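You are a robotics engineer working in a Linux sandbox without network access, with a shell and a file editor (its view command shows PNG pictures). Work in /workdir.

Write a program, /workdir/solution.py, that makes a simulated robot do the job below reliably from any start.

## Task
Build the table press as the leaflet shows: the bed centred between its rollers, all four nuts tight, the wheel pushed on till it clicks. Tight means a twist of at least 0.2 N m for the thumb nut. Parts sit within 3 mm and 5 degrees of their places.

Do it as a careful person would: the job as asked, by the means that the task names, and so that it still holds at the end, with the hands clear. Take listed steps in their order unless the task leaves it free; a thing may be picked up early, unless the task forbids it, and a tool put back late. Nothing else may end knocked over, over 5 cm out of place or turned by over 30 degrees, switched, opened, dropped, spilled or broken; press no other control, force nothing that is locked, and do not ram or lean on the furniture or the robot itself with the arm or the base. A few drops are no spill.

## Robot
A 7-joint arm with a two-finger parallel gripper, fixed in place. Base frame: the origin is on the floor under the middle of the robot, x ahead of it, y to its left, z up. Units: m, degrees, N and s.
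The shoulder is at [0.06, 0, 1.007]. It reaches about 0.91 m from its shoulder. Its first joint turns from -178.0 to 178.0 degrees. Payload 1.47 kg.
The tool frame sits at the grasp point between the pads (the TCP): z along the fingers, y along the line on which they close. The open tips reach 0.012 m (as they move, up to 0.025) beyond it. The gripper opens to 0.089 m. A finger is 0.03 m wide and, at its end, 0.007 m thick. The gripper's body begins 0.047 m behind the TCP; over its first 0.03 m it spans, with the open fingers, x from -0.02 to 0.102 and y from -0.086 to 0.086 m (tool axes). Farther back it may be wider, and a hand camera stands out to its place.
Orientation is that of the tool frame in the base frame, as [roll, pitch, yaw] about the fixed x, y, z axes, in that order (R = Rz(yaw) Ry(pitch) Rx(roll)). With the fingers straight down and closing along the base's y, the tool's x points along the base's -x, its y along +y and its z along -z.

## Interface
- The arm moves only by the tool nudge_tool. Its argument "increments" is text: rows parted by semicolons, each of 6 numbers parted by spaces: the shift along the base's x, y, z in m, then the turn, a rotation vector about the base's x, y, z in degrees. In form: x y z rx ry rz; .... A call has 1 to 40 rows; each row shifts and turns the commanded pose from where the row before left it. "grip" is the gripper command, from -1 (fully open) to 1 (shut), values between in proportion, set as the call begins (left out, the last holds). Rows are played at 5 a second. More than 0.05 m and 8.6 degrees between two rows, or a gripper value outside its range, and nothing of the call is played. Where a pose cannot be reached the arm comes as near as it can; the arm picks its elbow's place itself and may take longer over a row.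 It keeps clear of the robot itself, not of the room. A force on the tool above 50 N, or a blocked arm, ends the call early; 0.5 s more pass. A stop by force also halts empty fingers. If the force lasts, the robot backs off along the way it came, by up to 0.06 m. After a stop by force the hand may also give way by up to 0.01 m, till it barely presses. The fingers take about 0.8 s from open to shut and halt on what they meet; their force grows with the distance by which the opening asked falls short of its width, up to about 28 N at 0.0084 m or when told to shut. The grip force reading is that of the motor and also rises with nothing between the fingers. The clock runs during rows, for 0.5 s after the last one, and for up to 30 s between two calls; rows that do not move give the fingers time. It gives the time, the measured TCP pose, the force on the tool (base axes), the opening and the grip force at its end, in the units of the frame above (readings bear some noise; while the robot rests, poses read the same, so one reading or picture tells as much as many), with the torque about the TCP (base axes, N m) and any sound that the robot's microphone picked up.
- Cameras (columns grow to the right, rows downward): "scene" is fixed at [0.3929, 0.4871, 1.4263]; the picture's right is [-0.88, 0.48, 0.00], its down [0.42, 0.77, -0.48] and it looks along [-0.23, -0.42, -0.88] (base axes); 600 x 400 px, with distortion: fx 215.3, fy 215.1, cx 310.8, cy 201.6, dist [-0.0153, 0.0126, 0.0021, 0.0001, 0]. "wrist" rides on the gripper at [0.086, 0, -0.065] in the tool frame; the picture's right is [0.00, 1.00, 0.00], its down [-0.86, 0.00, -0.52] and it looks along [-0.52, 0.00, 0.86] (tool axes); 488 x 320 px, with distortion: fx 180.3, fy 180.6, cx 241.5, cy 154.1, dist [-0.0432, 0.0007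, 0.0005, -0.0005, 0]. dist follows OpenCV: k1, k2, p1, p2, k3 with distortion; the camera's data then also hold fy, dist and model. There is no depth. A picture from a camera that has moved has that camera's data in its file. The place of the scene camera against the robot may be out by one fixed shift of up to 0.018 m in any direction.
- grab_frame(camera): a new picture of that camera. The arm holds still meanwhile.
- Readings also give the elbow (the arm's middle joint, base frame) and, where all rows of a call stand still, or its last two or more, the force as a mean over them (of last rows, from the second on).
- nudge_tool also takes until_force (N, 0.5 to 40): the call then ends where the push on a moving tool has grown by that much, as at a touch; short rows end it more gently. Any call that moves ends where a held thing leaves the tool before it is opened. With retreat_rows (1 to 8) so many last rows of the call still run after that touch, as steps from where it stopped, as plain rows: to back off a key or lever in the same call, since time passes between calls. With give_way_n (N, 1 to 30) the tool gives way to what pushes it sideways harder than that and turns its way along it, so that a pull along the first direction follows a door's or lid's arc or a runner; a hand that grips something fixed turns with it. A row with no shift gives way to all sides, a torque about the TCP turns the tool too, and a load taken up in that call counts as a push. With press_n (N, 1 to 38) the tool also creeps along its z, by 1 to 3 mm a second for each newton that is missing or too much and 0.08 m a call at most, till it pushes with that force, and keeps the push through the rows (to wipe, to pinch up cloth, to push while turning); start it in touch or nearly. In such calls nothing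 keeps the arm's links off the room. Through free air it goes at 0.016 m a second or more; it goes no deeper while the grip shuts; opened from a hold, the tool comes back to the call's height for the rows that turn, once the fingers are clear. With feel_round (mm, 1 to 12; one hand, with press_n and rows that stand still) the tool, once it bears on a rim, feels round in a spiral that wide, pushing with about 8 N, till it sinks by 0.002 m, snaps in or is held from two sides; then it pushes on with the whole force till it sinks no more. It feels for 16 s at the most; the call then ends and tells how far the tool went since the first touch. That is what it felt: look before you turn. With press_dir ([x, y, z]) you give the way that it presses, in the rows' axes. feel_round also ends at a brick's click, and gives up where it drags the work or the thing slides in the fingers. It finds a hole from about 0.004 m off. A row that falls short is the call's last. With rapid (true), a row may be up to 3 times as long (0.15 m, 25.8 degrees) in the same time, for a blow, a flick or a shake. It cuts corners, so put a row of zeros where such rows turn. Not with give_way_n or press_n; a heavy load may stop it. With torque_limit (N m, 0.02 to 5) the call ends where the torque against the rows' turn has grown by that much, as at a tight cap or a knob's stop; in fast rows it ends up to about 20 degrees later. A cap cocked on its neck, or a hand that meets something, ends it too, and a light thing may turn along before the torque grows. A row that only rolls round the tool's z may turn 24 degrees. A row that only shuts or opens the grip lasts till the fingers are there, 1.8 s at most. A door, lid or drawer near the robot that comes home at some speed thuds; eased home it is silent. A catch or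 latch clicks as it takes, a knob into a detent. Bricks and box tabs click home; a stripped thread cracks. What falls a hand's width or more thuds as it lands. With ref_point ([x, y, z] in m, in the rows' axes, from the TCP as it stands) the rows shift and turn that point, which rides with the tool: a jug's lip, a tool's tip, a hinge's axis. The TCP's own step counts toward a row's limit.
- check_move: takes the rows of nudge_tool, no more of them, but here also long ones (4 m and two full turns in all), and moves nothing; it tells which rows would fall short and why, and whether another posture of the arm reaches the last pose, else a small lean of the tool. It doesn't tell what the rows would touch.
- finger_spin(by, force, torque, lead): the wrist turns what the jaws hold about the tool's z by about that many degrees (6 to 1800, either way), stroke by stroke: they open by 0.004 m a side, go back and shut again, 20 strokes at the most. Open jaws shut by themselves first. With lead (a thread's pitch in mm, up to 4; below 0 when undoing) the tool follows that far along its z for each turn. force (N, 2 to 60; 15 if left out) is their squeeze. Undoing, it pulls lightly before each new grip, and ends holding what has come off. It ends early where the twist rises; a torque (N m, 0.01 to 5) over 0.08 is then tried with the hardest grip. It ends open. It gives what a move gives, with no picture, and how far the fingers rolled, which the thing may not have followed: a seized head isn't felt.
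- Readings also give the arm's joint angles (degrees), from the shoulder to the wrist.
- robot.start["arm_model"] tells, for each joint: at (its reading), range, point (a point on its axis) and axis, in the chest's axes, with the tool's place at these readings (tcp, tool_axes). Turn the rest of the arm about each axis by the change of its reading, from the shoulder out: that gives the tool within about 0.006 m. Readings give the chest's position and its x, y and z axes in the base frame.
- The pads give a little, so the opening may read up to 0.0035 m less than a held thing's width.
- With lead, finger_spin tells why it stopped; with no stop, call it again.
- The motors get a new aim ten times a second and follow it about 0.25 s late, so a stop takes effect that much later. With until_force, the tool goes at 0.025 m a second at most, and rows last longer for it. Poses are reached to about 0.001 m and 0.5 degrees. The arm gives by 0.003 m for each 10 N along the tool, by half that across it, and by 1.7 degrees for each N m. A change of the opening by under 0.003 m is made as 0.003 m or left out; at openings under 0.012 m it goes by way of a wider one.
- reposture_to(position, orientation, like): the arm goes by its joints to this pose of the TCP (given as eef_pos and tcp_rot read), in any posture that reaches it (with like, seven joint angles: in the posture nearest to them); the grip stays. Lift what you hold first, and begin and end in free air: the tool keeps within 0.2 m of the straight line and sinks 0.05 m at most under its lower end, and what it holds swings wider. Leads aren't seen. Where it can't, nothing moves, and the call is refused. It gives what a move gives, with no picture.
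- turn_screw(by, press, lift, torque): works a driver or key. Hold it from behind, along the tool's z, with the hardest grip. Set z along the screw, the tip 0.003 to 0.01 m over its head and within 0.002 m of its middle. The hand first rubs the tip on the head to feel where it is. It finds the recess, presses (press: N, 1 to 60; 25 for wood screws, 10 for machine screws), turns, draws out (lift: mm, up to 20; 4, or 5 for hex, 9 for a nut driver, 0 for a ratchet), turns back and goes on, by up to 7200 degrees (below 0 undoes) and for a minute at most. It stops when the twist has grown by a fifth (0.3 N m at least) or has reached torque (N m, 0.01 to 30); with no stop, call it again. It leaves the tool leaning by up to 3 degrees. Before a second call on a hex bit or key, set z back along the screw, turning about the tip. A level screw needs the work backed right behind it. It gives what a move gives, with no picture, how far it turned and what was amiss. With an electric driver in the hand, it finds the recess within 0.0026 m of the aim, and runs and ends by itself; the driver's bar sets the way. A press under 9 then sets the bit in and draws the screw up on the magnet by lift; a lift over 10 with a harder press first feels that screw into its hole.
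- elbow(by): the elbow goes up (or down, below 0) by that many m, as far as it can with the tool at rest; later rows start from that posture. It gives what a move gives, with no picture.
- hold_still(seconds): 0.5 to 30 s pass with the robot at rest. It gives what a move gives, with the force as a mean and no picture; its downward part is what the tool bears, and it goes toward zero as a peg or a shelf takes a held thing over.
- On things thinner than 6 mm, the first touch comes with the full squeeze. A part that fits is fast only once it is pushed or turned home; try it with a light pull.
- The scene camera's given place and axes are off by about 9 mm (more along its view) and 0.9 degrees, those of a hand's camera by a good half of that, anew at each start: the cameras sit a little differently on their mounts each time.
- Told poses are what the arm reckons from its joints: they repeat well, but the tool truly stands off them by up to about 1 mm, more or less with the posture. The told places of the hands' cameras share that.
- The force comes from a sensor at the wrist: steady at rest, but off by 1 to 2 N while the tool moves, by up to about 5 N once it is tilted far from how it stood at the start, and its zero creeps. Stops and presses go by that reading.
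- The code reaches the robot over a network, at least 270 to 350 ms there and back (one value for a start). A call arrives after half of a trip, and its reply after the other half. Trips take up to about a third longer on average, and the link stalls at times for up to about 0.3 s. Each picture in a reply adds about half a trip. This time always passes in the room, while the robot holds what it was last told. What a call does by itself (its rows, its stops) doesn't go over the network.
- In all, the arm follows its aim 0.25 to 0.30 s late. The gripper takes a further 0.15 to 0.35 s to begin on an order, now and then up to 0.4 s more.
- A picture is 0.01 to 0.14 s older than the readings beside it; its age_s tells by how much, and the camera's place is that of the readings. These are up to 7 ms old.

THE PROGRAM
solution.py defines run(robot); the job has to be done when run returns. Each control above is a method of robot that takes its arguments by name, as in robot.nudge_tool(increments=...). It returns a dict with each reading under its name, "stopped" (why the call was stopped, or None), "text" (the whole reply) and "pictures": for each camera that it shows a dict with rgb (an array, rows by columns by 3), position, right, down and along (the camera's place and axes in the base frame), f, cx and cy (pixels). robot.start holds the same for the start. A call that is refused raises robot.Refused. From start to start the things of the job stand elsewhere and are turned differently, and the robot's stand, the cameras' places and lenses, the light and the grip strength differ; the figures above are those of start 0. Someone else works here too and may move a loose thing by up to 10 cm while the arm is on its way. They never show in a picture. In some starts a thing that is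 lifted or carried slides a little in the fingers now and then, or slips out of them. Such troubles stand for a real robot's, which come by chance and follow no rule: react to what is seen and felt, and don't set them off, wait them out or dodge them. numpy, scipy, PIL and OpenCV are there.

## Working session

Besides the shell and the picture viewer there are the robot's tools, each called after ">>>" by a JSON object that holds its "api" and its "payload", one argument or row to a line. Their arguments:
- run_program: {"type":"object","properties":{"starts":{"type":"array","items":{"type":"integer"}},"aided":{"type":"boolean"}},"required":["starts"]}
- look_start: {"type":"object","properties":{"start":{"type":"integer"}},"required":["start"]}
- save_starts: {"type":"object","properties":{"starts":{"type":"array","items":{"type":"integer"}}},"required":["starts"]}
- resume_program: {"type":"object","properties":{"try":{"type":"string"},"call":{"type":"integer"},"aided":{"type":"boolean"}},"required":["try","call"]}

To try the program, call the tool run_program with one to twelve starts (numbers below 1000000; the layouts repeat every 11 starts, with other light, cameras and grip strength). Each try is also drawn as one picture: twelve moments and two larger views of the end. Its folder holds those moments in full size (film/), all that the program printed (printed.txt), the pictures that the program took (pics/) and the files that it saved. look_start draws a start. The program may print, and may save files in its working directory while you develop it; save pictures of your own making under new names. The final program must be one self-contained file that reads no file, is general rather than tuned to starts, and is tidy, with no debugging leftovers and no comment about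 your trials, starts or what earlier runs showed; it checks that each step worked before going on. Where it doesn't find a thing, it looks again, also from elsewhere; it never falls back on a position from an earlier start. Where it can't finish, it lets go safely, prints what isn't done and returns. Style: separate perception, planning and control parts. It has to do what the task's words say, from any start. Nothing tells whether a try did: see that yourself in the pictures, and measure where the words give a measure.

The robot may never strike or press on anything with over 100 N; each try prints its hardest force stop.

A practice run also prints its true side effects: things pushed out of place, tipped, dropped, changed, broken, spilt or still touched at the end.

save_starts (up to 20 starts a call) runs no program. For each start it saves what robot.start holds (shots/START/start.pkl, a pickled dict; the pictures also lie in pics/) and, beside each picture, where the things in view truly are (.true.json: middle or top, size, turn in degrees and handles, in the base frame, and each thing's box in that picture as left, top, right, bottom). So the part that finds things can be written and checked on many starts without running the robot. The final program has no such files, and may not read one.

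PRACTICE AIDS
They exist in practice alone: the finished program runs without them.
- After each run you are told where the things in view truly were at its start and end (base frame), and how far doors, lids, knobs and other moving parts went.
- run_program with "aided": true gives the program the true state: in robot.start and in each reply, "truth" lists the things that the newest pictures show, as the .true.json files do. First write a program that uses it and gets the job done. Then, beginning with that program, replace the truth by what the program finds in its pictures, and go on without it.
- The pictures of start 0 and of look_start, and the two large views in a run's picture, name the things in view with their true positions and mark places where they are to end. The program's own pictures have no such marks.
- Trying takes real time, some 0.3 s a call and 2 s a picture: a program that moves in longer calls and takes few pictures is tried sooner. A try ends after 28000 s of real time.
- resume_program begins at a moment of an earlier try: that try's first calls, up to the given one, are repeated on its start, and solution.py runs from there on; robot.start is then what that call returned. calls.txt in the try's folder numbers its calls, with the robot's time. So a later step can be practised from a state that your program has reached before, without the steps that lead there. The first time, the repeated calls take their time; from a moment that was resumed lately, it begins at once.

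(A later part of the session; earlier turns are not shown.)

```bash
cd /workdir/dev; cat src/c_camera.py src/d_fit.py
```

```text
# =============================================================================
# 2. Perception
# =============================================================================


BENCH_TONE = np.array([-0.1, -0.13, 0.05])

# A colour is a range of brightness and a stretch of tints (log red/green, log green/blue) with a tolerance.
COLOURS = {
    'any': ((-9, 9), (-1, -1), (1, 1), 9),
    'bench': ((-0.7, 0.6), (-0.14, 0.045), (-0.11, 0.06), 0.03),
    'grey': ((-0.3, 0.4), (-0.04, -0.07), (-0.03, -0.055), 0.03),
    'black': ((-3.0, -0.45), (-0.03, -0.07), (0.02, -0.01), 0.045),
    'steel': ((-0.3, 1.5), (-0.04, -0.09), (0.02, 0.03), 0.035),
    'felt': ((0.35, 1.5), (-0.01, 0.015), (0.04, 0.08), 0.03),
    'white': ((0.25, 1.5), (0.0, -0.02), (0.01, 0.01), 0.04),
    'wood': ((-0.6, 0.8), (0.12, 0.19), (0.16, 0.26), 0.05),
    'label': ((-0.8, 0.9), (0.06, 0.12), (0.3, 0.8), 0.07),
    'brown': ((-0.8, 0.7), (0.09, -0.04), (0.4, 0.12), 0.04),
    'brass': ((-1.3, 1.0), (0.16, 0.5), (0.27, 0.95), 0.08),
    'green': ((-1.3, 0.6), (-0.42, 0.22), (-0.62, 0.32), 0.08),
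    'red': ((-1.2, 0.6), (0.75, 0.08), (1.15, 0.18), 0.14),
}


class Mount:
    """The wrist camera: its place on the hand, as told and as calibrated, and its white balance."""

    def __init__(self, told):
        self.told, self.place = told, told.copy()
        self.neutral = np.zeros(3)

    def balance(self, views):
        """Takes the brightest things as white at first, then settles on the tint and brightness of the bench top."""
        tones = np.concatenate([view.tones[:view.size[1] // 2:3, ::3].reshape(-1, 3) for view in views])
        high, top = np.percentile(tones[:, 0], [95, 99.5])
        self.neutral = np.median(tones[(tones[:, 0] > high) & (tones[:, 0] < top)], axis=0)
        for tolerance in (0.06, 0.04, 0.03):
            bench = tones[np.linalg.norm((tones - self.neutral - BENCH_TONE)[:, 1:], axis=1) < tolerance]
            if len(bench) > 500:
                self.neutral = np.median(bench, axis=0) - BENCH_TONE


def camera_pose(picture):
    axes = Rotation.from_matrix(np.c_[picture['right'], picture['down'], picture['along']])
    return pose(axes.as_matrix(), picture['position'])


class View:
    """One picture of the wrist camera, with the hand and its load as they stood."""

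    def __init__(self, picture, mount, position, opening, load=Solids()):
        self.mount = mount
        self.tool = pose((camera_pose(picture) @ inverse(mount.told))[:3, :3], position)
        self.hand, self.load = hand_in_view(opening).at(self.tool), load.at(self.tool)
        self.focal = np.array([picture['f'], picture['fy']])
        self.centre = np.array([picture['cx'], picture['cy']])
        self.distortion = np.array(picture['dist'], float)
        self.rgb = np.asarray(picture['rgb'], np.float32)
        self.size = np.array(self.rgb.shape[1::-1])
        tone = cv2.GaussianBlur(self.rgb, (0, 0), 0.6)
        red, green, blue = np.moveaxis(np.log(tone + 40), -1, 0)
        self.contrast = np.dstack([(red + 2 * green + blue) / 4, 1.5 * (red - green), green - blue])
        red, green, blue = np.moveaxis(np.log(tone + 8), -1, 0)
        self.tones = np.dstack([(red + green + blue) / 3, red - green, green - blue])
        self._fields = {}

    def likeness(self, colour, pixels):
        """How well (0 to 1) some pixels match a colour."""
        (dark, bright), start, end, tolerance = COLOURS[colour]
        tones = sample(self.tones, pixels) - self.mount.neutral
        tint, stretch = tones[..., 1:] - start, np.subtract(end, start)
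        off = tint - np.clip(tint @ stretch / (stretch @ stretch), 0, 1)[..., None] * stretch
        shade = tones[..., 0] - np.clip(tones[..., 0], dark, bright)
        return np.exp(-0.5 * ((off * off).sum(-1) / tolerance ** 2 + (shade / 0.12) ** 2))

    def past_hand(self, pixels):
        """Which pixels lie in the picture and look past the fingers."""
        if 'hand' not in self._fields:
            grid = np.stack(np.meshgrid(*(np.arange(0, n + 4, 4) for n in self.size)), -1)
            hidden = (self.hand + self.load).grown(2 * MM).hide(self.eye + 0.3 * self.rays(grid), self.eye)
            self._fields['hand'] = hidden.reshape(grid.shape[:2]).astype(np.float32)
        return self.inside(pixels) & (sample(self._fields['hand'], pixels / 4) < 0.1)

    def edge_field(self, blur):
        """Edge directions as doubled angles, so that clutter cancels out, smeared by `blur` pixels."""
        if 0 not in self._fields:
            gx, gy = (cv2.Sobel(self.contrast, -1, k, 1 - k, scale=1 / 8) for k in (1, 0))
            doubled = np.dstack([(gx * gx - gy * gy).sum(-1), 2 * (gx * gy).sum(-1)])
            self._fields[0] = doubled / (np.linalg.norm(doubled, axis=-1, keepdims=True) + 0.035 ** 2)
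        level = max(1, round(blur))
        if level not in self._fields:
            self._fields[level] = cv2.GaussianBlur(self._fields[0], (0, 0), 0.8 * level) * (1 + 0.25 * level)
        return self._fields[level]

    @property
    def camera(self):
        return self.tool @ self.mount.place

    @property
    def eye(self):
        return self.camera[:3, 3]

    def project(self, points):
        local = carry(inverse(self.camera), points)
        flat = local[..., :2] / np.maximum(local[..., 2:], 1e-4)
        x, y = flat[..., 0], flat[..., 1]
        k1, k2, p1, p2, _ = self.distortion
        r2 = np.minimum(x * x + y * y, 4)
        bent = flat * (1 + k1 * r2 + k2 * r2 * r2)[..., None]
        bent += np.stack([2 * p1 * x * y + p2 * (r2 + 2 * np.minimum(x * x, 4)),
                          2 * p2 * x * y + p1 * (r2 + 2 * np.minimum(y * y, 4))], -1).clip(-0.05, 0.05)
        return bent * self.focal + self.centre

    def rays(self, pixels):
        matrix = np.array([[self.focal[0], 0, self.centre[0]], [0, self.focal[1], self.centre[1]], [0, 0, 1]])
        flat = cv2.undistortPoints(np.array(pixels, float).reshape(-1, 1, 2), matrix, self.distortion)[:, 0]
        return unit(np.c_[flat, np.ones(len(flat))]) @ self.camera[:3, :3].T

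    def inside(self, pixels, margin=3):
        return ((pixels >= margin) & (pixels <= self.size - 1 - margin)).all(-1)


def sample(image, pixels):
    """The image's values at any array of (column, row) places."""
    flat = np.asarray(pixels, np.float32).reshape(-1, 2)
    padded = np.resize(flat, (len(flat) // 1024 + 1, 1024, 2))
    values = cv2.remap(image, padded[..., 0], padded[..., 1], cv2.INTER_LINEAR, borderMode=cv2.BORDER_REPLICATE)
    return values.reshape(-1, *image.shape[2:])[:len(flat)].reshape(pixels.shape[:-1] + image.shape[2:])


def edges_across(view, pixels, normals, reach):
    """The three strongest edges across each line element: offsets in pixels, and strengths."""
    steps = np.arange(-reach - 1, reach + 1.01, 0.5)
    places = pixels[:, None] + steps[:, None] * normals[:, None]
    along = normals[:, None, ::-1] * [-1, 1]
    left, middle, right = (sample(view.contrast, places + k * along) for k in (-1, 0, 1))
    profile = (left + middle + right) / 3
    across = np.linalg.norm(profile[:, 2:] - profile[:, :-2], axis=-1)
    slanted = np.linalg.norm(right - left, axis=-1)[:, 1:-1] / 2
    before, here, after = across[:, :-2], across[:, 1:-1], across[:, 2:]
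    strength = np.where((here > before) & (here >= after), np.maximum(here - slanted[:, 1:-1], 0), 0)
    offset = steps[2:-2] + 0.25 * (after - before) / np.maximum(2 * here - before - after, 1e-9)
    best = np.argsort(-strength, axis=1)[:, :3]
    return np.take_along_axis(offset, best, 1).clip(-reach, reach), np.take_along_axis(strength, best, 1)


# ---- fitting shapes to edges ----

@dataclass(eq=False)
class Body:
    """A shape being fitted. Its pose is in the room, or in the tool's frame while it is held."""
    shape: Shape
    pose: np.ndarray
    play: tuple = (10, 10, 10, 20, 20, 20)      # how far it may be off: mm and degrees, in those same axes
    held: bool = False
    support: float = 0.0                        # the share of its outline that the pictures show
    count: int = 0                              # of so many outline points in view

    def __post_init__(self):
        self.expected = self.pose.copy()

    def pose_in(self, view):
        return view.tool @ self.pose if self.held else self.pose

    def pull(self):
        """Normal equations that hold it near the expected pose; what is held swivels about the fingertips."""
        pivot = carry(inverse(self.expected), PADS) if self.held else self.shape.middle
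        return pull_towards(self.pose, self.expected, self.play, self.shape.middle, pivot, self.expected[:3, :3])


def visible_lines(shape, where, view, screen, margin):
    """A shape's edge points that a view shows: places, pixels, normals in the picture, outline flags."""
    points, along, outline, _ = shape.seen_lines(carry(inverse(where), view.eye))
    points, along = carry(where, points), along @ where[:3, :3].T
    pixels = view.project(points)
    keep = np.flatnonzero(view.inside(pixels, margin))
    lifted = points[keep] + unit(view.eye - points[keep]) * 0.8 * MM
    keep = keep[~(screen + view.hand).hide(lifted, view.eye)]
    slope = view.project(points[keep] + along[keep] * 1e-5) - pixels[keep]
    return points[keep], pixels[keep], unit(slope)[:, ::-1] * [1, -1], outline[keep]


def pixel_gradient(view, points):
    """How the pixels of points change with their places: n x 2 x 3."""
    moved = view.project(points[:, None] + np.vstack([np.zeros(3), np.eye(3) * 1e-6]))
    return np.swapaxes(moved[:, 1:] - moved[:, :1], 1, 2) / 1e-6


class EdgeMatch:
    """Edge points of one body in one view, each with the picture's edges that lie near it."""

    def __init__(self, body, view, screen, reach):
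        self.body, self.view, where = body, view, body.pose_in(view)
        points, self.pixels, self.normals, self.outline = visible_lines(body.shape, where, view, screen, reach + 2)
        self.local = carry(inverse(where), points)
        self.offsets, strengths = edges_across(view, self.pixels, self.normals, reach)
        self.trust = np.clip((strengths - 0.012) / 0.04, 0, 1) * (0.7 + 0.3 * np.minimum(strengths / 0.15, 1))

    def misses(self, tolerance):
        """For each point, how far the likeliest edge is off (pixels) and how much that counts."""
        points = carry(self.body.pose_in(self.view), self.local)
        moved = ((self.view.project(points) - self.pixels) * self.normals).sum(1)
        miss = self.offsets - moved[:, None]
        weight = self.trust / (1 + (miss / tolerance) ** 2) ** 2
        rows, best = np.arange(len(miss)), weight.argmax(1)
        return points, miss[rows, best], weight[rows, best]

    def equations(self, tolerance):
        """Normal equations over the body's motion and the mount's, each in its own axes."""
        points, miss, weight = self.misses(tolerance)
        weight = weight * np.where(self.outline, 1, 0.5) / max(1.0, tolerance / 2) ** 2
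        gradient = np.einsum('ni,nij->nj', self.normals, pixel_gradient(self.view, points))
        where, camera = self.body.pose_in(self.view), self.view.camera
        lever = points - carry(where, self.body.shape.middle)
        rows = np.c_[gradient @ where[:3, :3], np.cross(lever, gradient) @ where[:3, :3],
                     -gradient @ camera[:3, :3], -np.cross(points - camera[:3, 3], gradient) @ camera[:3, :3],
                     gradient, miss]
        full = rows.T @ (rows * weight[:, None])
        sight = carry(where, self.body.shape.middle) - camera[:3, 3]
        size_error = 0.3 * np.linalg.norm(sight) / (self.view.focal[0] * self.body.shape.radius)
        doubt = np.eye(3) * (0.02 * MM if self.body.held else 0.25 * MM) ** 2 + np.outer(sight, sight) * size_error ** 2
        own = slice(12, 15)         # each view has an error of its own, from the arm and from blur
        full -= full[:, own] @ np.linalg.solve(full[own, own] + np.linalg.inv(doubt), full[own])
        return full[:12, :12], full[:12, -1]


def pull_towards(current, expected, play, middle=np.zeros(3), pivot=np.zeros(3), axes=np.eye(3)):
    """Normal equations, over a motion about the middle, for a play that is given at a pivot and in other axes."""
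    back = inverse(current) @ expected
    effect = np.block([[axes, -axes @ np.cross(np.eye(3), pivot - middle)], [np.zeros((3, 3)), axes]])
    weight = effect.T @ np.diag(1 / np.r_[np.array(play[:3]) * MM, np.radians(play[3:])] ** 2) @ effect
    return weight, weight @ np.r_[carry(back, middle) - middle, rotation_vector(back)]


def fit(bodies, views, screen=Solids(), reaches=(6, 4, 2.5), calibrate=False):
    """Moves the bodies, and the camera on its mount if asked, till their edges meet the pictures'."""
    mount, size = views[0].mount, 6 * len(bodies) + 6
    for reach in reaches:
        matches = []
        for (k, body), view in itertools.product(enumerate(bodies), views):
            others = joined(other.shape.solids.at(other.pose_in(view)) for other in bodies if other is not body)
            matches.append((k, EdgeMatch(body, view, screen + others + (Solids() if body.held else view.load), reach)))
        for tolerance in reach * np.array([0.7, 0.55, 0.4, 0.33]):
            lhs, rhs = np.zeros((size, size)), np.zeros(size)
            for k, match in matches:
                index = np.r_[6 * k:6 * k + 6, size - 6:size]
                a, b = match.equations(tolerance)
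                lhs[np.ix_(index, index)] += a
                rhs[index] += b
            pulls = [body.pull() for body in bodies] + [pull_towards(mount.place, mount.told, (4, 4, 4, 1, 1, 1))]
            for k, (a, b) in enumerate(pulls):
                lhs[6 * k:6 * k + 6, 6 * k:6 * k + 6] += a
                rhs[6 * k:6 * k + 6] += b
            free = size if calibrate else size - 6
            steps = np.linalg.solve(lhs[:free, :free], rhs[:free]).reshape(-1, 6)
            for body, step in zip(bodies, steps):
                body.pose = body.pose @ twist(step, body.shape.middle)
            if calibrate:
                mount.place = mount.place @ twist(steps[-1])
    for body in bodies:
        hits = np.concatenate([m.misses(1.6)[2][m.outline] for _, m in matches if m.body is body])
        body.count, body.support = len(hits), float(hits.sum() / (len(hits) + 8))
    return bodies


# ---- searching for a part's pose ----

def lying_poses(part, ups=None):
    """Every way in which a part can lie, with its middle over the origin and its underside at height zero."""
    poses = []
    for up in ups or part.ups:
        lying = aligning(up, Z) @ shift(-part.shape.middle)
        lying = shift(0, 0, part.shape.solids.at(lying).extent(-Z)) @ lying
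        period = 360 // sum(angle_of(t[:3, :3] @ up, up) < 1 for t in part.alike)
        if part.round_about is not None and abs(part.round_about @ up) > 0.9:
            period = 1
        poses += [turn(Z, yaw) @ lying for yaw in np.arange(0, period, 7.5)]
    return poses


def outline_scores(shape, where, offsets, views, screen, tolerance, held=False):
    """How well edges in the views run along the shape's outline, for each of many shifts of one pose."""
    total, weight = np.zeros(len(offsets)), 15.0
    for view in views:
        points, pixels, normals, outline = visible_lines(shape, where, view, screen if held else screen + view.load, 2)
        keep = np.flatnonzero(outline)
        keep = keep[::len(keep) // 90 + 1]
        if len(keep):
            blur = tolerance * view.focal[0] / np.linalg.norm(points.mean(0) - view.eye)
            places = pixels[keep] + np.einsum('nij,oj->oni', pixel_gradient(view, points[keep]), offsets)
            nx, ny = normals[keep].T
            total += (sample(view.edge_field(blur), places) * np.c_[nx * nx - ny * ny, 2 * nx * ny]).sum((1, 2))
            weight += len(keep)
    return total / weight


def fineness(part):
    """How far an edge may be off and still count in a search."""
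    return max(0.055 * part.shape.radius, 1.2 * MM)


def best_outlined(part, poses, offsets, views, screen, keep):
    """Those few of some poses, each shifted by the best of some offsets, that the views' edges speak for most."""
    scores = [outline_scores(part.shape, where, offsets, views, screen, fineness(part)) for where in poses]
    order = sorted(range(len(poses)), key=lambda k: -scores[k].max())
    return distinct(part, (shift(offsets[scores[k].argmax()]) @ poses[k] for k in order), keep, 20)


def search(part, views, spot, window, screen, ups, keep):
    """The likeliest poses of a part that lies level on the bench or a board, within `window` of a spot."""
    steps = spread(window + fineness(part), max(1.2 * fineness(part), window / 12))
    offsets = np.array([(x, y, h - part.heights[0]) for x in steps for y in steps for h in part.heights])
    poses = [shift(spot[0], spot[1], part.heights[0]) @ lying for lying in lying_poses(part, ups)]
    return best_outlined(part, poses, offsets, views, screen, keep)


def distinct(part, poses, count, degrees):
    """The first few poses that differ from each other by some angle, or by a shift of the same size."""
    arms = part.shape.radius * (np.eye(3) if part.round_about is None else part.round_about[None])
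    marks, kept, taken = part.shape.middle + np.vstack([arms, -arms]), [], np.zeros((0, 2 * len(arms), 3))
    for where in poses:
        if (np.linalg.norm(taken - carry(where, marks), axis=-1).max(1) > np.radians(degrees) * part.shape.radius).all():
            kept.append(where)
            taken = np.concatenate([taken, [carry(where @ t, marks) for t in part.alike]])
        if len(kept) == count:
            break
    return kept


def nearest_alike(part, where, wanted):
    """The same placing of a part, described by the pose that is nearest to the wanted one."""
    options = [where @ t for t in part.alike]
    if part.round_about is not None:
        options = [pose((aligning(wanted[:3, :3] @ part.round_about, t[:3, :3] @ part.round_about) @ wanted)[:3, :3], t[:3, 3])
                   for t in options]
    return min(options, key=lambda t: angle(t, wanted))


def mismatch(part, where, wanted):
    """How far (m, degrees) a part is from a pose."""
    where = nearest_alike(part, where, wanted)
    return float(np.linalg.norm(carry(where, part.shape.middle) - carry(wanted, part.shape.middle))), angle(where, wanted)
```

```bash
cd /workdir/dev; cat src/e_find.py src/e_measure.py
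```

```text
# ---- finding parts by colour ----

CELL = 0.004
FARTHEST = 0.98


@dataclass(eq=False)
class Thing:
    """A part in the room."""
    part: Part
    pose: np.ndarray
    score: float = 0.0

    @property
    def solids(self):
        return self.part.shape.solids.at(self.pose)

    @property
    def middle(self):
        return carry(self.pose, self.part.shape.middle)


def solids_of(things):
    return joined(thing.solids for thing in things)


def grid_round(spot, radius):
    steps = np.arange(-radius, radius + CELL, CELL)
    return np.stack(np.meshgrid(spot[0] + steps, spot[1] + steps), -1)


def at_height(grid, height):
    """The places of a grid, in one row, at a height over the bench."""
    return np.c_[grid.reshape(-1, 2), np.full(grid[..., 0].size, BENCH_HEIGHT + height)]


def colour_map(views, colour, cells, screen, doubt=0.3):
    """For places in the room, how far the views that show them agree on a colour."""
    total, count = np.zeros(len(cells)), np.zeros(len(cells))
    for view in views:
        pixels = view.project(cells)
        seen = np.flatnonzero(view.past_hand(pixels))
        seen = seen[~screen.hide(cells[seen], view.eye)]
        total[seen] += view.likeness(colour, pixels[seen])
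        count[seen] += 1
    return total / (count + doubt)


def inland(bare):
    """How far each cell lies inside the outline of the bare ones, or below zero outside it."""
    top = cv2.fillConvexPoly(np.zeros(bare.shape, np.uint8), cv2.convexHull(np.argwhere(bare)[:, ::-1].astype(np.int32)), 1)
    return CELL * (ndimage.distance_transform_edt(top) - ndimage.distance_transform_edt(1 - top))


class Room:
    """The bench top as the views show it, and the things found on it."""

    def __init__(self, views):
        self.things, self.cells = [], grid_round((0, 0), FARTHEST)
        agreed = colour_map(views, 'bench', at_height(self.cells, 0), Solids()).reshape(self.cells.shape[:2])
        top = cv2.morphologyEx((agreed > 0.3).astype(np.uint8), cv2.MORPH_OPEN, np.ones((5, 5)))
        labels = cv2.connectedComponents(cv2.dilate(top, np.ones((17, 17))))[1]
        self.bare = (top > 0) & (labels == np.bincount(labels[top > 0], minlength=1).argmax())
        self.inland = inland(self.bare)

    def all(self, *parts):
        return [thing for thing in self.things if thing.part in parts]

    def solids(self, *without):
        """Everything but some things or kinds of part."""
        return solids_of(thing for thing in self.things if thing not in without and thing.part not in without)

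    def holds_twin(self, thing, *without):
        """Whether something of a thing's looks is already known to be in its very place."""
        return any(np.linalg.norm(other.middle - thing.middle) < min(0.6 * thing.part.shape.radius, 0.014)
                   or thing.solids.gaps(other.solids).min() < -8 * MM
                   for other in self.all(*look_alikes(thing.part)) if other not in without)

    def inside_edge(self, spots):
        """How far inside the bench's edge some spots lie."""
        return ndimage.map_coordinates(self.inland, (spots[..., 1::-1].reshape(-1, 2).T + FARTHEST) / CELL, order=1, cval=-1)


def colour_response(part, views, grid, room, up):
    """For each place of a grid, how well a patch of the part's colour there has the part's outline."""
    swatches = [part.swatches[part.colour].at(lying) for lying in lying_poses(part, [up])]
    level = swatches[0].centre[:, 2].max()
    cells = at_height(grid, np.mean(part.heights) + level - BENCH_HEIGHT)
    agreed = colour_map(views, part.colour, cells, solids_of(room.all(LEAFLET))).astype(np.float32)
    some = np.flatnonzero(agreed > 0.05)
    taken = room.solids(BOARD).grown(2 * MM) + solids_of(room.all(LEAFLET)).grown(12 * MM)
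    agreed[some[taken.contain(cells[some])]] = 0
    scale = max(1, part.shape.radius / 0.08) * MM
    near = grid_round((0, 0), CELL * round((part.shape.radius + 12 * scale) / CELL))
    flat = at_height(near, level - BENCH_HEIGHT)
    responses = []
    for swatch in swatches:
        inner, gap, rim = (swatch.grown(by * scale).contain(flat) for by in (1, 5, 12))
        kernel = inner / inner.sum() - (rim & ~gap) / (rim & ~gap).sum()
        responses.append(cv2.filter2D(agreed.reshape(grid.shape[:2]), -1, kernel.reshape(near.shape[:2])))
    return np.max(responses, axis=0)


def colour_spots(part, views, spot, radius, room, ups):
    """Likely places of a part on the bench within a radius of a spot, best first, with their likelihoods."""
    grid = grid_round(spot, radius + part.shape.radius)
    best = np.max([colour_response(part, views, grid, room, up) for up in ups], axis=0)
    best[np.linalg.norm(grid - spot[:2], axis=-1) > radius] = 0
    while best.max() > 0.1:
        place = grid.reshape(-1, 2)[best.argmax()]
        if part is LEAFLET or (room.inside_edge(place)[0] > -0.015 and np.linalg.norm(place) < FARTHEST):
            yield place, float(best.max())
        best[np.linalg.norm(grid - place, axis=-1) < max(0.02, 0.4 * part.shape.radius)] = 0


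def lattice(solids, share):
    """Three by three by three points in each solid, out to a share of its size."""
    steps = np.array(list(itertools.product((-share, 0, share), repeat=3)))
    return (solids.centre[:, None] + (steps * solids.half[:, None]) @ np.swapaxes(solids.axes, 1, 2)).reshape(-1, 3)


def colour_share(part, where, views, screen):
    """How well (0 to 1) the views show the part's colours where it would have them."""
    shares = []
    for colour, swatch in part.swatches.items():
        points, values = lattice(swatch.at(where), 0.55), []
        for view in views:
            pixels = view.project(points)
            seen = view.past_hand(pixels) & ~screen.hide(points, view.eye)
            values.extend(view.likeness(colour, pixels[seen]))
        shares.append(np.sum(values) / (len(values) + 2))
    return float(np.mean(shares))


def views_of(point, views, screen, most=4):
    """The nearest views that show a point."""
    point = np.reshape(point, (1, 3))
    good = [view for view in views if view.past_hand(view.project(point))[0] and not screen.hide(point, view.eye)[0]]
    return sorted(good, key=lambda view: np.linalg.norm(view.eye - point))[:most]


def best_match(part, views, spot, window, screen, ups=None, keep=3):
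    """The part at the pose near a spot that best explains the views' edges and colours."""
    found = [Thing(part, shift(spot[0], spot[1], BENCH_HEIGHT))]
    for guess in search(part, views, spot, window, screen, ups, keep):
        body, = fit([Body(part.shape, guess)], views, screen, (5, 3.5, 2.5))
        found.append(Thing(part, body.pose, body.support * np.sqrt(colour_share(part, body.pose, views, screen))))
    return max(found, key=lambda thing: thing.score)


def find(parts, count, views, spot, radius, room, any_way_up=False):
    """Up to `count` new things, each one of some like-coloured kinds of part, within a radius of a spot."""
    ups = {part: part.ups if any_way_up else part.ups[:part.usual_ups] for part in parts}
    first, screen, found = parts[0], room.solids(BOARD), []
    for place, likelihood in itertools.islice(colour_spots(first, views, spot, radius, room, ups[first]), count + 4):
        if len(found) >= count and likelihood < 0.5 * found[count - 1].score:
            break
        near = views_of(np.r_[place, first.heights[-1] + 0.01], views, solids_of(room.all(LEAFLET)))
        window = max(0.01, 0.25 * first.shape.radius)
        for part in parts if len(near) > 1 else ():
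            thing = best_match(part, near, place, window, screen, ups[part])
            if thing.score > 0.2 and (part is BOARD or thing.solids.gaps(screen).min() > -7 * MM):
                thing.score = (thing.score + likelihood) / 2
                found.append(thing)
        found.sort(key=lambda thing: -thing.score)
        found = [thing for k, thing in enumerate(found) if not any(
            np.linalg.norm(thing.middle - other.middle) < 0.8 * thing.part.shape.radius for other in found[:k])]
    return found[:count]


class ColourCloud:
    """How far the views agree on a colour, all through the free space over a stretch of the bench."""

    def __init__(self, colour, views, spot, radius, screen):
        across, up = np.arange(-radius, radius, CELL), np.arange(-CELL, 0.18, CELL)
        grid = np.stack(np.meshgrid(spot[0] + across, spot[1] + across, BENCH_HEIGHT + CELL / 2 + up, indexing='ij'), -1)
        self.cells, self.values = grid.reshape(-1, 3), np.zeros(grid[..., 0].size)
        some = np.flatnonzero((colour_map(views, colour, self.cells, Solids()) > 0.2) & (self.cells[:, 2] > BENCH_HEIGHT))
        self.values[some] = colour_map(views, colour, self.cells[some], screen.grown(1.5 * MM), 1) ** 2
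        self.field = ndimage.gaussian_filter(self.values.reshape(grid.shape[:3]), 0.6)

    def at(self, points):
        return ndimage.map_coordinates(self.field, np.moveaxis((points - self.cells[0]) / CELL, -1, 0), order=1)


def fill_colours(part, views, spot, radius, screen, count=2500):
    """Poses, any way up and at any height, in which a part fills out its colours round a spot; the best first."""
    random, patches = np.random.default_rng(0), []
    for colour, swatch in part.swatches.items():
        shell = lattice(swatch.grown(8 * MM), 1)
        shell = random.permutation(shell[~swatch.grown(6 * MM).contain(shell)])[:26]
        inner = random.permutation(lattice(swatch, 0.7))[:40]
        patches.append((ColourCloud(colour, views, spot, radius + part.shape.radius, screen), inner, shell))

    def merits(turns, places):
        def mean(cloud, points):
            return cloud.at(places[:, None] + (points - part.shape.middle) @ turns.inv().as_matrix()).mean(1)
        return sum(mean(cloud, inner) - 0.7 * mean(cloud, shell) for cloud, inner, shell in patches)

    cloud = patches[0][0]
    odds = cloud.values ** 2 * (np.linalg.norm(cloud.cells[:, :2] - spot[:2], axis=1) < radius)
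    if odds.max() < 0.02:
        return []
    turns, places = Rotation.from_quat(random.normal(size=(count, 4))), random.choice(cloud.cells, count, p=odds / odds.sum())
    best = merits(turns, places)
    for scale in np.geomspace(0.4, 0.04, 70):
        new_turns = Rotation.from_rotvec(scale * random.normal(size=(count, 3))) * turns
        new_places = places + 0.6 * scale * part.shape.radius * random.normal(size=(count, 3))
        new = merits(new_turns, new_places)
        better = np.flatnonzero(new > best - 0.015)
        if len(better):
            turns[better], places[better], best[better] = new_turns[better], new_places[better], new[better]
    return [pose(turns[k].as_matrix(), places[k]) @ shift(-part.shape.middle) for k in np.argsort(-best) if best[k] > 0.3 * best.max()]


def search_tumbled(part, views, spot, radius, screen, keep):
    """The likeliest poses of a part that may lie anyhow, and on anything, within a radius of a spot."""
    offsets = 1.2 * fineness(part) * np.array(list(itertools.product(range(-2, 3), repeat=3)))
    poses = distinct(part, fill_colours(part, views, spot, radius, screen), 500, max(12, np.degrees(7 * MM / part.shape.radius)))
    return best_outlined(part, poses, offsets, views, screen, keep)


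def search_level(part, views, middle, screen):
    """The likeliest poses of a part that lies level, at whatever height, with its middle near a point."""
    offsets = 1.2 * fineness(part) * np.array(list(itertools.product(range(-4, 5), repeat=3)))
    poses = [shift(middle - carry(lying, part.shape.middle)) @ lying for lying in lying_poses(part)]
    return best_outlined(part, poses, offsets, views, screen, len(part.ups) + 2)


def take_stock(room, views):
    """Adds to the room whatever of the kit it lacks and the views show. Tells whether it is all there."""
    for parts, count in KIT:
        lacking = count - len(room.all(*parts))
        if lacking > 0:
            found = find(parts, lacking, views, np.zeros(2), FARTHEST, room)
            room.things += found
            if found and parts == (BASE,):
                calibrate(found[0], views, Solids())
    for thing in room.all(LEAFLET, BOARD):
        anchor(thing, views, room.solids(thing, BOARD))
    tell_apart(room)
    return all(len(room.all(*parts)) >= count for parts, count in KIT)


def clutter(room, views):
    """Boxes round whatever else takes up much room on the bench."""
    places, known = at_height(room.cells, 0), room.solids()
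    seen, bench = (colour_map(views, colour, places, known.grown(3 * MM), 1) for colour in ('any', 'bench'))
    covered = (seen > 0.6) & (bench < 0.08) & (room.inland.ravel() > 0) & ~known.grown(0.02).contain(places)
    patches = cv2.morphologyEx(covered.reshape(room.bare.shape).astype(np.uint8), cv2.MORPH_OPEN, np.ones((13, 13)))
    count, labels = cv2.connectedComponents(patches)
    for label in range(1, count):
        (x, y), size, yaw = cv2.minAreaRect(room.cells[labels == label].astype(np.float32))
        heap = box(*np.array(size) / MM + 20, (0, 70))
        thing = Thing(Part('clutter', Shape([heap], spacing=20), {}), shift(x, y, BENCH_HEIGHT) @ turn(Z, yaw))
        if thing.solids.gaps(room.solids(LEAFLET, BOARD)).min() > 0.015:
            yield thing


def tell_apart(room):
    """From afar a block passes for a nut: of too many of one kind, the least convincing are of the other."""
    for part, other in ((NUT, BLOCK), (BLOCK, NUT)):
        wanted = sum(seat.part is part for seat in SEATS)
        for thing in sorted(room.all(part), key=lambda thing: -thing.score)[wanted:]:
            thing.part, thing.pose, thing.score = other, shift(thing.middle - other.shape.middle), 0


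# ---- measuring from close by ----

FAINTLY, SEEN, CLEARLY = 0.3, 0.42, 0.48        # shares of an outline that count as having seen a thing
ON_SEAT = (2.7 * MM, 3.2 * MM, 5)               # how far a part may seem off its seat: sideways, in height and in degrees


def on_bench(where):
    return pose(turn(Z, heading(where[:3, 0]))[:3, :3], [*where[:2, 3], BENCH_HEIGHT])


def calibrate(base, views, screen):
    """Finds the camera's true place on the hand together with the base's on the bench."""
    body = Body(BASE.shape, on_bench(base.pose), (10, 10, 0.5, 0.3, 0.3, 5))
    fit([body], views, screen, (6, 4, 3, 2.5), calibrate=True)
    base.pose = body.pose
    return body.support


def anchor(thing, views, screen):
    """Fits a thing that can only stand upright on the bench."""
    thing.pose = fit([Body(thing.part.shape, on_bench(thing.pose), (20, 20, 0.5, 0.1, 0.1, 5))], views, screen, (10, 7, 4, 2.5))[0].pose


def at_rest(part, where):
    """The pose exactly level and on the bench or a board, if it is nearly so; or else None."""
    middle = carry(where, part.shape.middle)
    axis = where[:3, np.abs(where[2, :3]).argmax()]
    if part.round_about is X:
        level = aligning(where[:3, 0], where[:3, 0] * [1, 1, 0], middle) @ where
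    else:
        level = aligning(axis * np.sign(axis[2]), Z, middle) @ where
    underside = -part.shape.solids.at(level).extent(-Z)
    drop = min((underside - height for height in part.heights), key=abs)
    if np.radians(angle(level, where)) * part.shape.radius < 1.4 * MM and abs(drop) < 2 * MM:
        return shift(-drop * Z) @ level
    return None


def measure(part, guess, views, screen):
    """A loose part, fitted to close views from a guess at its pose."""
    body, = fit([Body(part.shape, guess, (6, 6, 6, 12, 12, 12))], views, screen, (7, 4, 2.5))
    level = at_rest(part, body.pose)
    if level is not None:
        body, = fit([Body(part.shape, level, (3, 3, 0.6, 0.3, 0.3, 5))], views, screen, (2.5, 2.5))
    return Thing(part, body.pose, body.support * np.sqrt(colour_share(part, body.pose, views, screen)))


def sightings(part, views, spot, radius, room):
    """Things that might be a part that has been moved or has fallen, within a radius of a spot; the likeliest first."""
    things, screen = find(look_alikes(part), 2, views, spot, radius, room, any_way_up=True), room.solids(BOARD)
    near = views_of(spot + 0.05 * Z, views, Solids(), 7)
    for guess in search_tumbled(part, near, spot, min(radius, 0.22), screen, 10):
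        things.append(measure(part, guess, near, screen))
    return sorted((thing for thing in things if thing.score > 0.15 and not room.holds_twin(thing)), key=lambda thing: -thing.score)


def recognise(thing, views, room, fallen=False):
    """Settles what a thing is and how it lies, if close views show it about where it was thought to be."""
    screen, solid, radius = room.solids(thing, BOARD), BENCH + room.solids(thing).boxed(), thing.part.shape.radius
    found = []

    def weigh(part, guesses, odds=1.0):
        for guess in guesses:
            seen = measure(part, guess, views, screen)
            seen.score *= not room.holds_twin(seen, thing)
            sunk = seen.solids.boxed().gaps(solid).min() < -4 * MM
            found.append((seen.score * odds * (0.7 if sunk else 1), seen))
        return max(found, key=lambda pair: pair[0])[1]

    best = weigh(thing.part, [thing.pose])
    for part in look_alikes(thing.part):
        ups = part.ups if fallen else part.ups[:part.usual_ups]
        best = weigh(part, search(part, views, thing.middle, max(0.008, 0.3 * radius), screen, ups, len(ups) + 1))
    if fallen or best.score < CLEARLY:
        for part in look_alikes(thing.part):
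            tumbled = search_tumbled(part, views, thing.middle, 0.01 + 0.6 * radius, screen, 6)
            if tumbled:
                weigh(part, tumbled, 0.85)
                best = weigh(part, search_level(part, views, carry(tumbled[0], part.shape.middle), screen), 0.95)
    if best.score > FAINTLY:
        thing.part, thing.pose, thing.score = best.part, best.pose, 1 + best.score
    return best.score > FAINTLY


def still_there(thing, view, room):
    """The thing's pose as one more view shows it, or None if it has gone from there."""
    body, = fit([Body(thing.part.shape, thing.pose, (0.5, 0.5, 0.5, 0.3, 0.3, 0.5))], [view], room.solids(thing, BOARD), (3, 2.5))
    return body.pose if body.support > min(SEEN, 0.7 * (thing.score - 1)) or body.count < 15 else None


def measure_held(part, expected, view, screen):
    """A part's pose in the tool's frame, where it was or else where it has clearly slid to."""
    swivel = part.shape.radius / 0.025          # the long ones turn in the fingers more readily

    def fitted(guess, play):
        return fit([Body(part.shape, guess, (play, 0.3, play, 0.6, play * swivel, 0.6), True)], [view], screen, (5, 3, 2.5))[0]

    slides = np.array([(x, 0, z) for x in range(-10, 11, 2) for z in range(-6, 19, 2)]) * MM
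    guesses = []
    for turned in np.arange(-6, 7) * swivel:
        guess = turn(Y, turned, PADS) @ expected
        scores = outline_scores(part.shape, view.tool @ guess, slides @ view.tool[:3, :3].T, [view], screen, 1.2 * MM, True)
        guesses.append((scores.max() - abs(turned) / 200, shift(slides[scores.argmax()]) @ guess))
    kept = fitted(expected, 0.45)
    slid = max((fitted(guess, 1.5) for _, guess in sorted(guesses, key=lambda item: -item[0])[:3]), key=lambda body: body.support)
    return slid if slid.support > kept.support + 0.14 else kept


class Press:
    """The base and the parts that have been put on it."""

    def __init__(self, base):
        self.base, self.fitted = base, {}

    @property
    def things(self):
        return [self.base, *self.fitted.values()]

    def way(self, seat):
        return self.base.pose[:3, :3] @ seat.way

    def target(self, seat):
        """Where a seat is, going by what carries it."""
        bases = [nearest_alike(carrier.part, self.fitted[carrier].pose, self.base.pose @ carrier.place) @ inverse(carrier.place)
                 for carrier in seat.carriers] or [self.base.pose]
        return blend(bases[0], bases[-1], 0.5) @ seat.place

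    def bed_place(self):
        return nearest_alike(BED, self.base.pose @ BED_SEAT.place, self.fitted[BED_SEAT].pose)

    def bears(self, thing):
        return bool((np.abs(carry(inverse(self.base.pose), thing.middle)[:2]) < [0.1, 0.075]).all())

    def shape(self):
        placed = [(thing.part.shape, inverse(self.base.pose) @ thing.pose) for thing in self.things]
        return Shape([shape.solids.at(t) for shape, t in placed], [shape.holes.at(t) for shape, t in placed], 2.5)

    def move_to(self, where):
        motion = where @ inverse(self.base.pose)
        for thing in self.things:
            thing.pose = motion @ thing.pose

    def follow(self, views, room):
        """Fits the press as a whole to views. Tells whether they show it about where it was."""
        body = Body(self.shape(), on_bench(self.base.pose), (4, 4, 0.7, 0.2, 0.2, 2))
        fit([body], views, room.solids(*self.things, BOARD))
        if body.support > SEEN:
            self.move_to(body.pose)
        return body.support > SEEN

    def find_again(self, views, room):
        """Searches views for the press after it has been moved. Tells whether it is found."""
        whole = Part('press', self.shape(), BASE.swatches, ONE_WAY, heights=BASE.heights)
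        found = best_match(whole, views, self.base.middle, 0.12, room.solids(*self.things, BOARD))
        if found.score > 0.2:
            self.move_to(on_bench(found.pose))
        return found.score > 0.2

    def sound(self, seat, views, room):
        """Finds how far along its way in the part on a seat has got. Tells how well the views show it."""
        thing, way = self.fitted[seat], self.way(seat)
        home = shift(-self.height(seat) * way) @ thing.pose
        offsets = np.outer(np.arange(-2 * MM, seat.entry + 3 * MM, MM), way)
        scores = outline_scores(seat.part.shape, home, offsets, views, room.solids(thing, BOARD), 1.2 * MM)
        found = []
        for guess in (thing.pose, shift(offsets[scores.argmax()]) @ home):
            thing.pose = guess
            found.append((self.refine(seat, views, room, 2), thing.pose))
        support, thing.pose = found[found[1][0] > found[0][0] + 0.05]
        return support

    def refine(self, seat, views, room, play):
        """Fits the part on a seat by itself, within a play (mm) of where it was. Tells how well the views show it."""
        thing = self.fitted[seat]
        swivel = np.degrees(play * MM / thing.part.shape.radius)
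        body = Body(thing.part.shape, thing.pose, (play, play, play, swivel, swivel, swivel))
        fit([body], views, room.solids(thing, BOARD), (2.5 + play, 2.5))
        thing.pose = body.pose
        return body.support

    def height(self, seat):
        return (self.fitted[seat].pose[:3, 3] - self.target(seat)[:3, 3]) @ self.way(seat)

    def misfit(self, seat):
        """How far the part on a seat is from where the leaflet has it: sideways and in height (m), and in degrees."""
        thing, wanted = self.fitted[seat], self.base.pose @ seat.place
        off = thing.middle - carry(wanted, seat.part.shape.middle)
        turned = angle_of(thing.pose[:3, 2], wanted[:3, 2]) if seat.part is WHEEL else mismatch(seat.part, thing.pose, wanted)[1]
        return float(np.linalg.norm(off[:2])), float(abs(off[2])), turned

    def is_home(self, seat):
        return not np.greater(self.misfit(seat), ON_SEAT).any()
```

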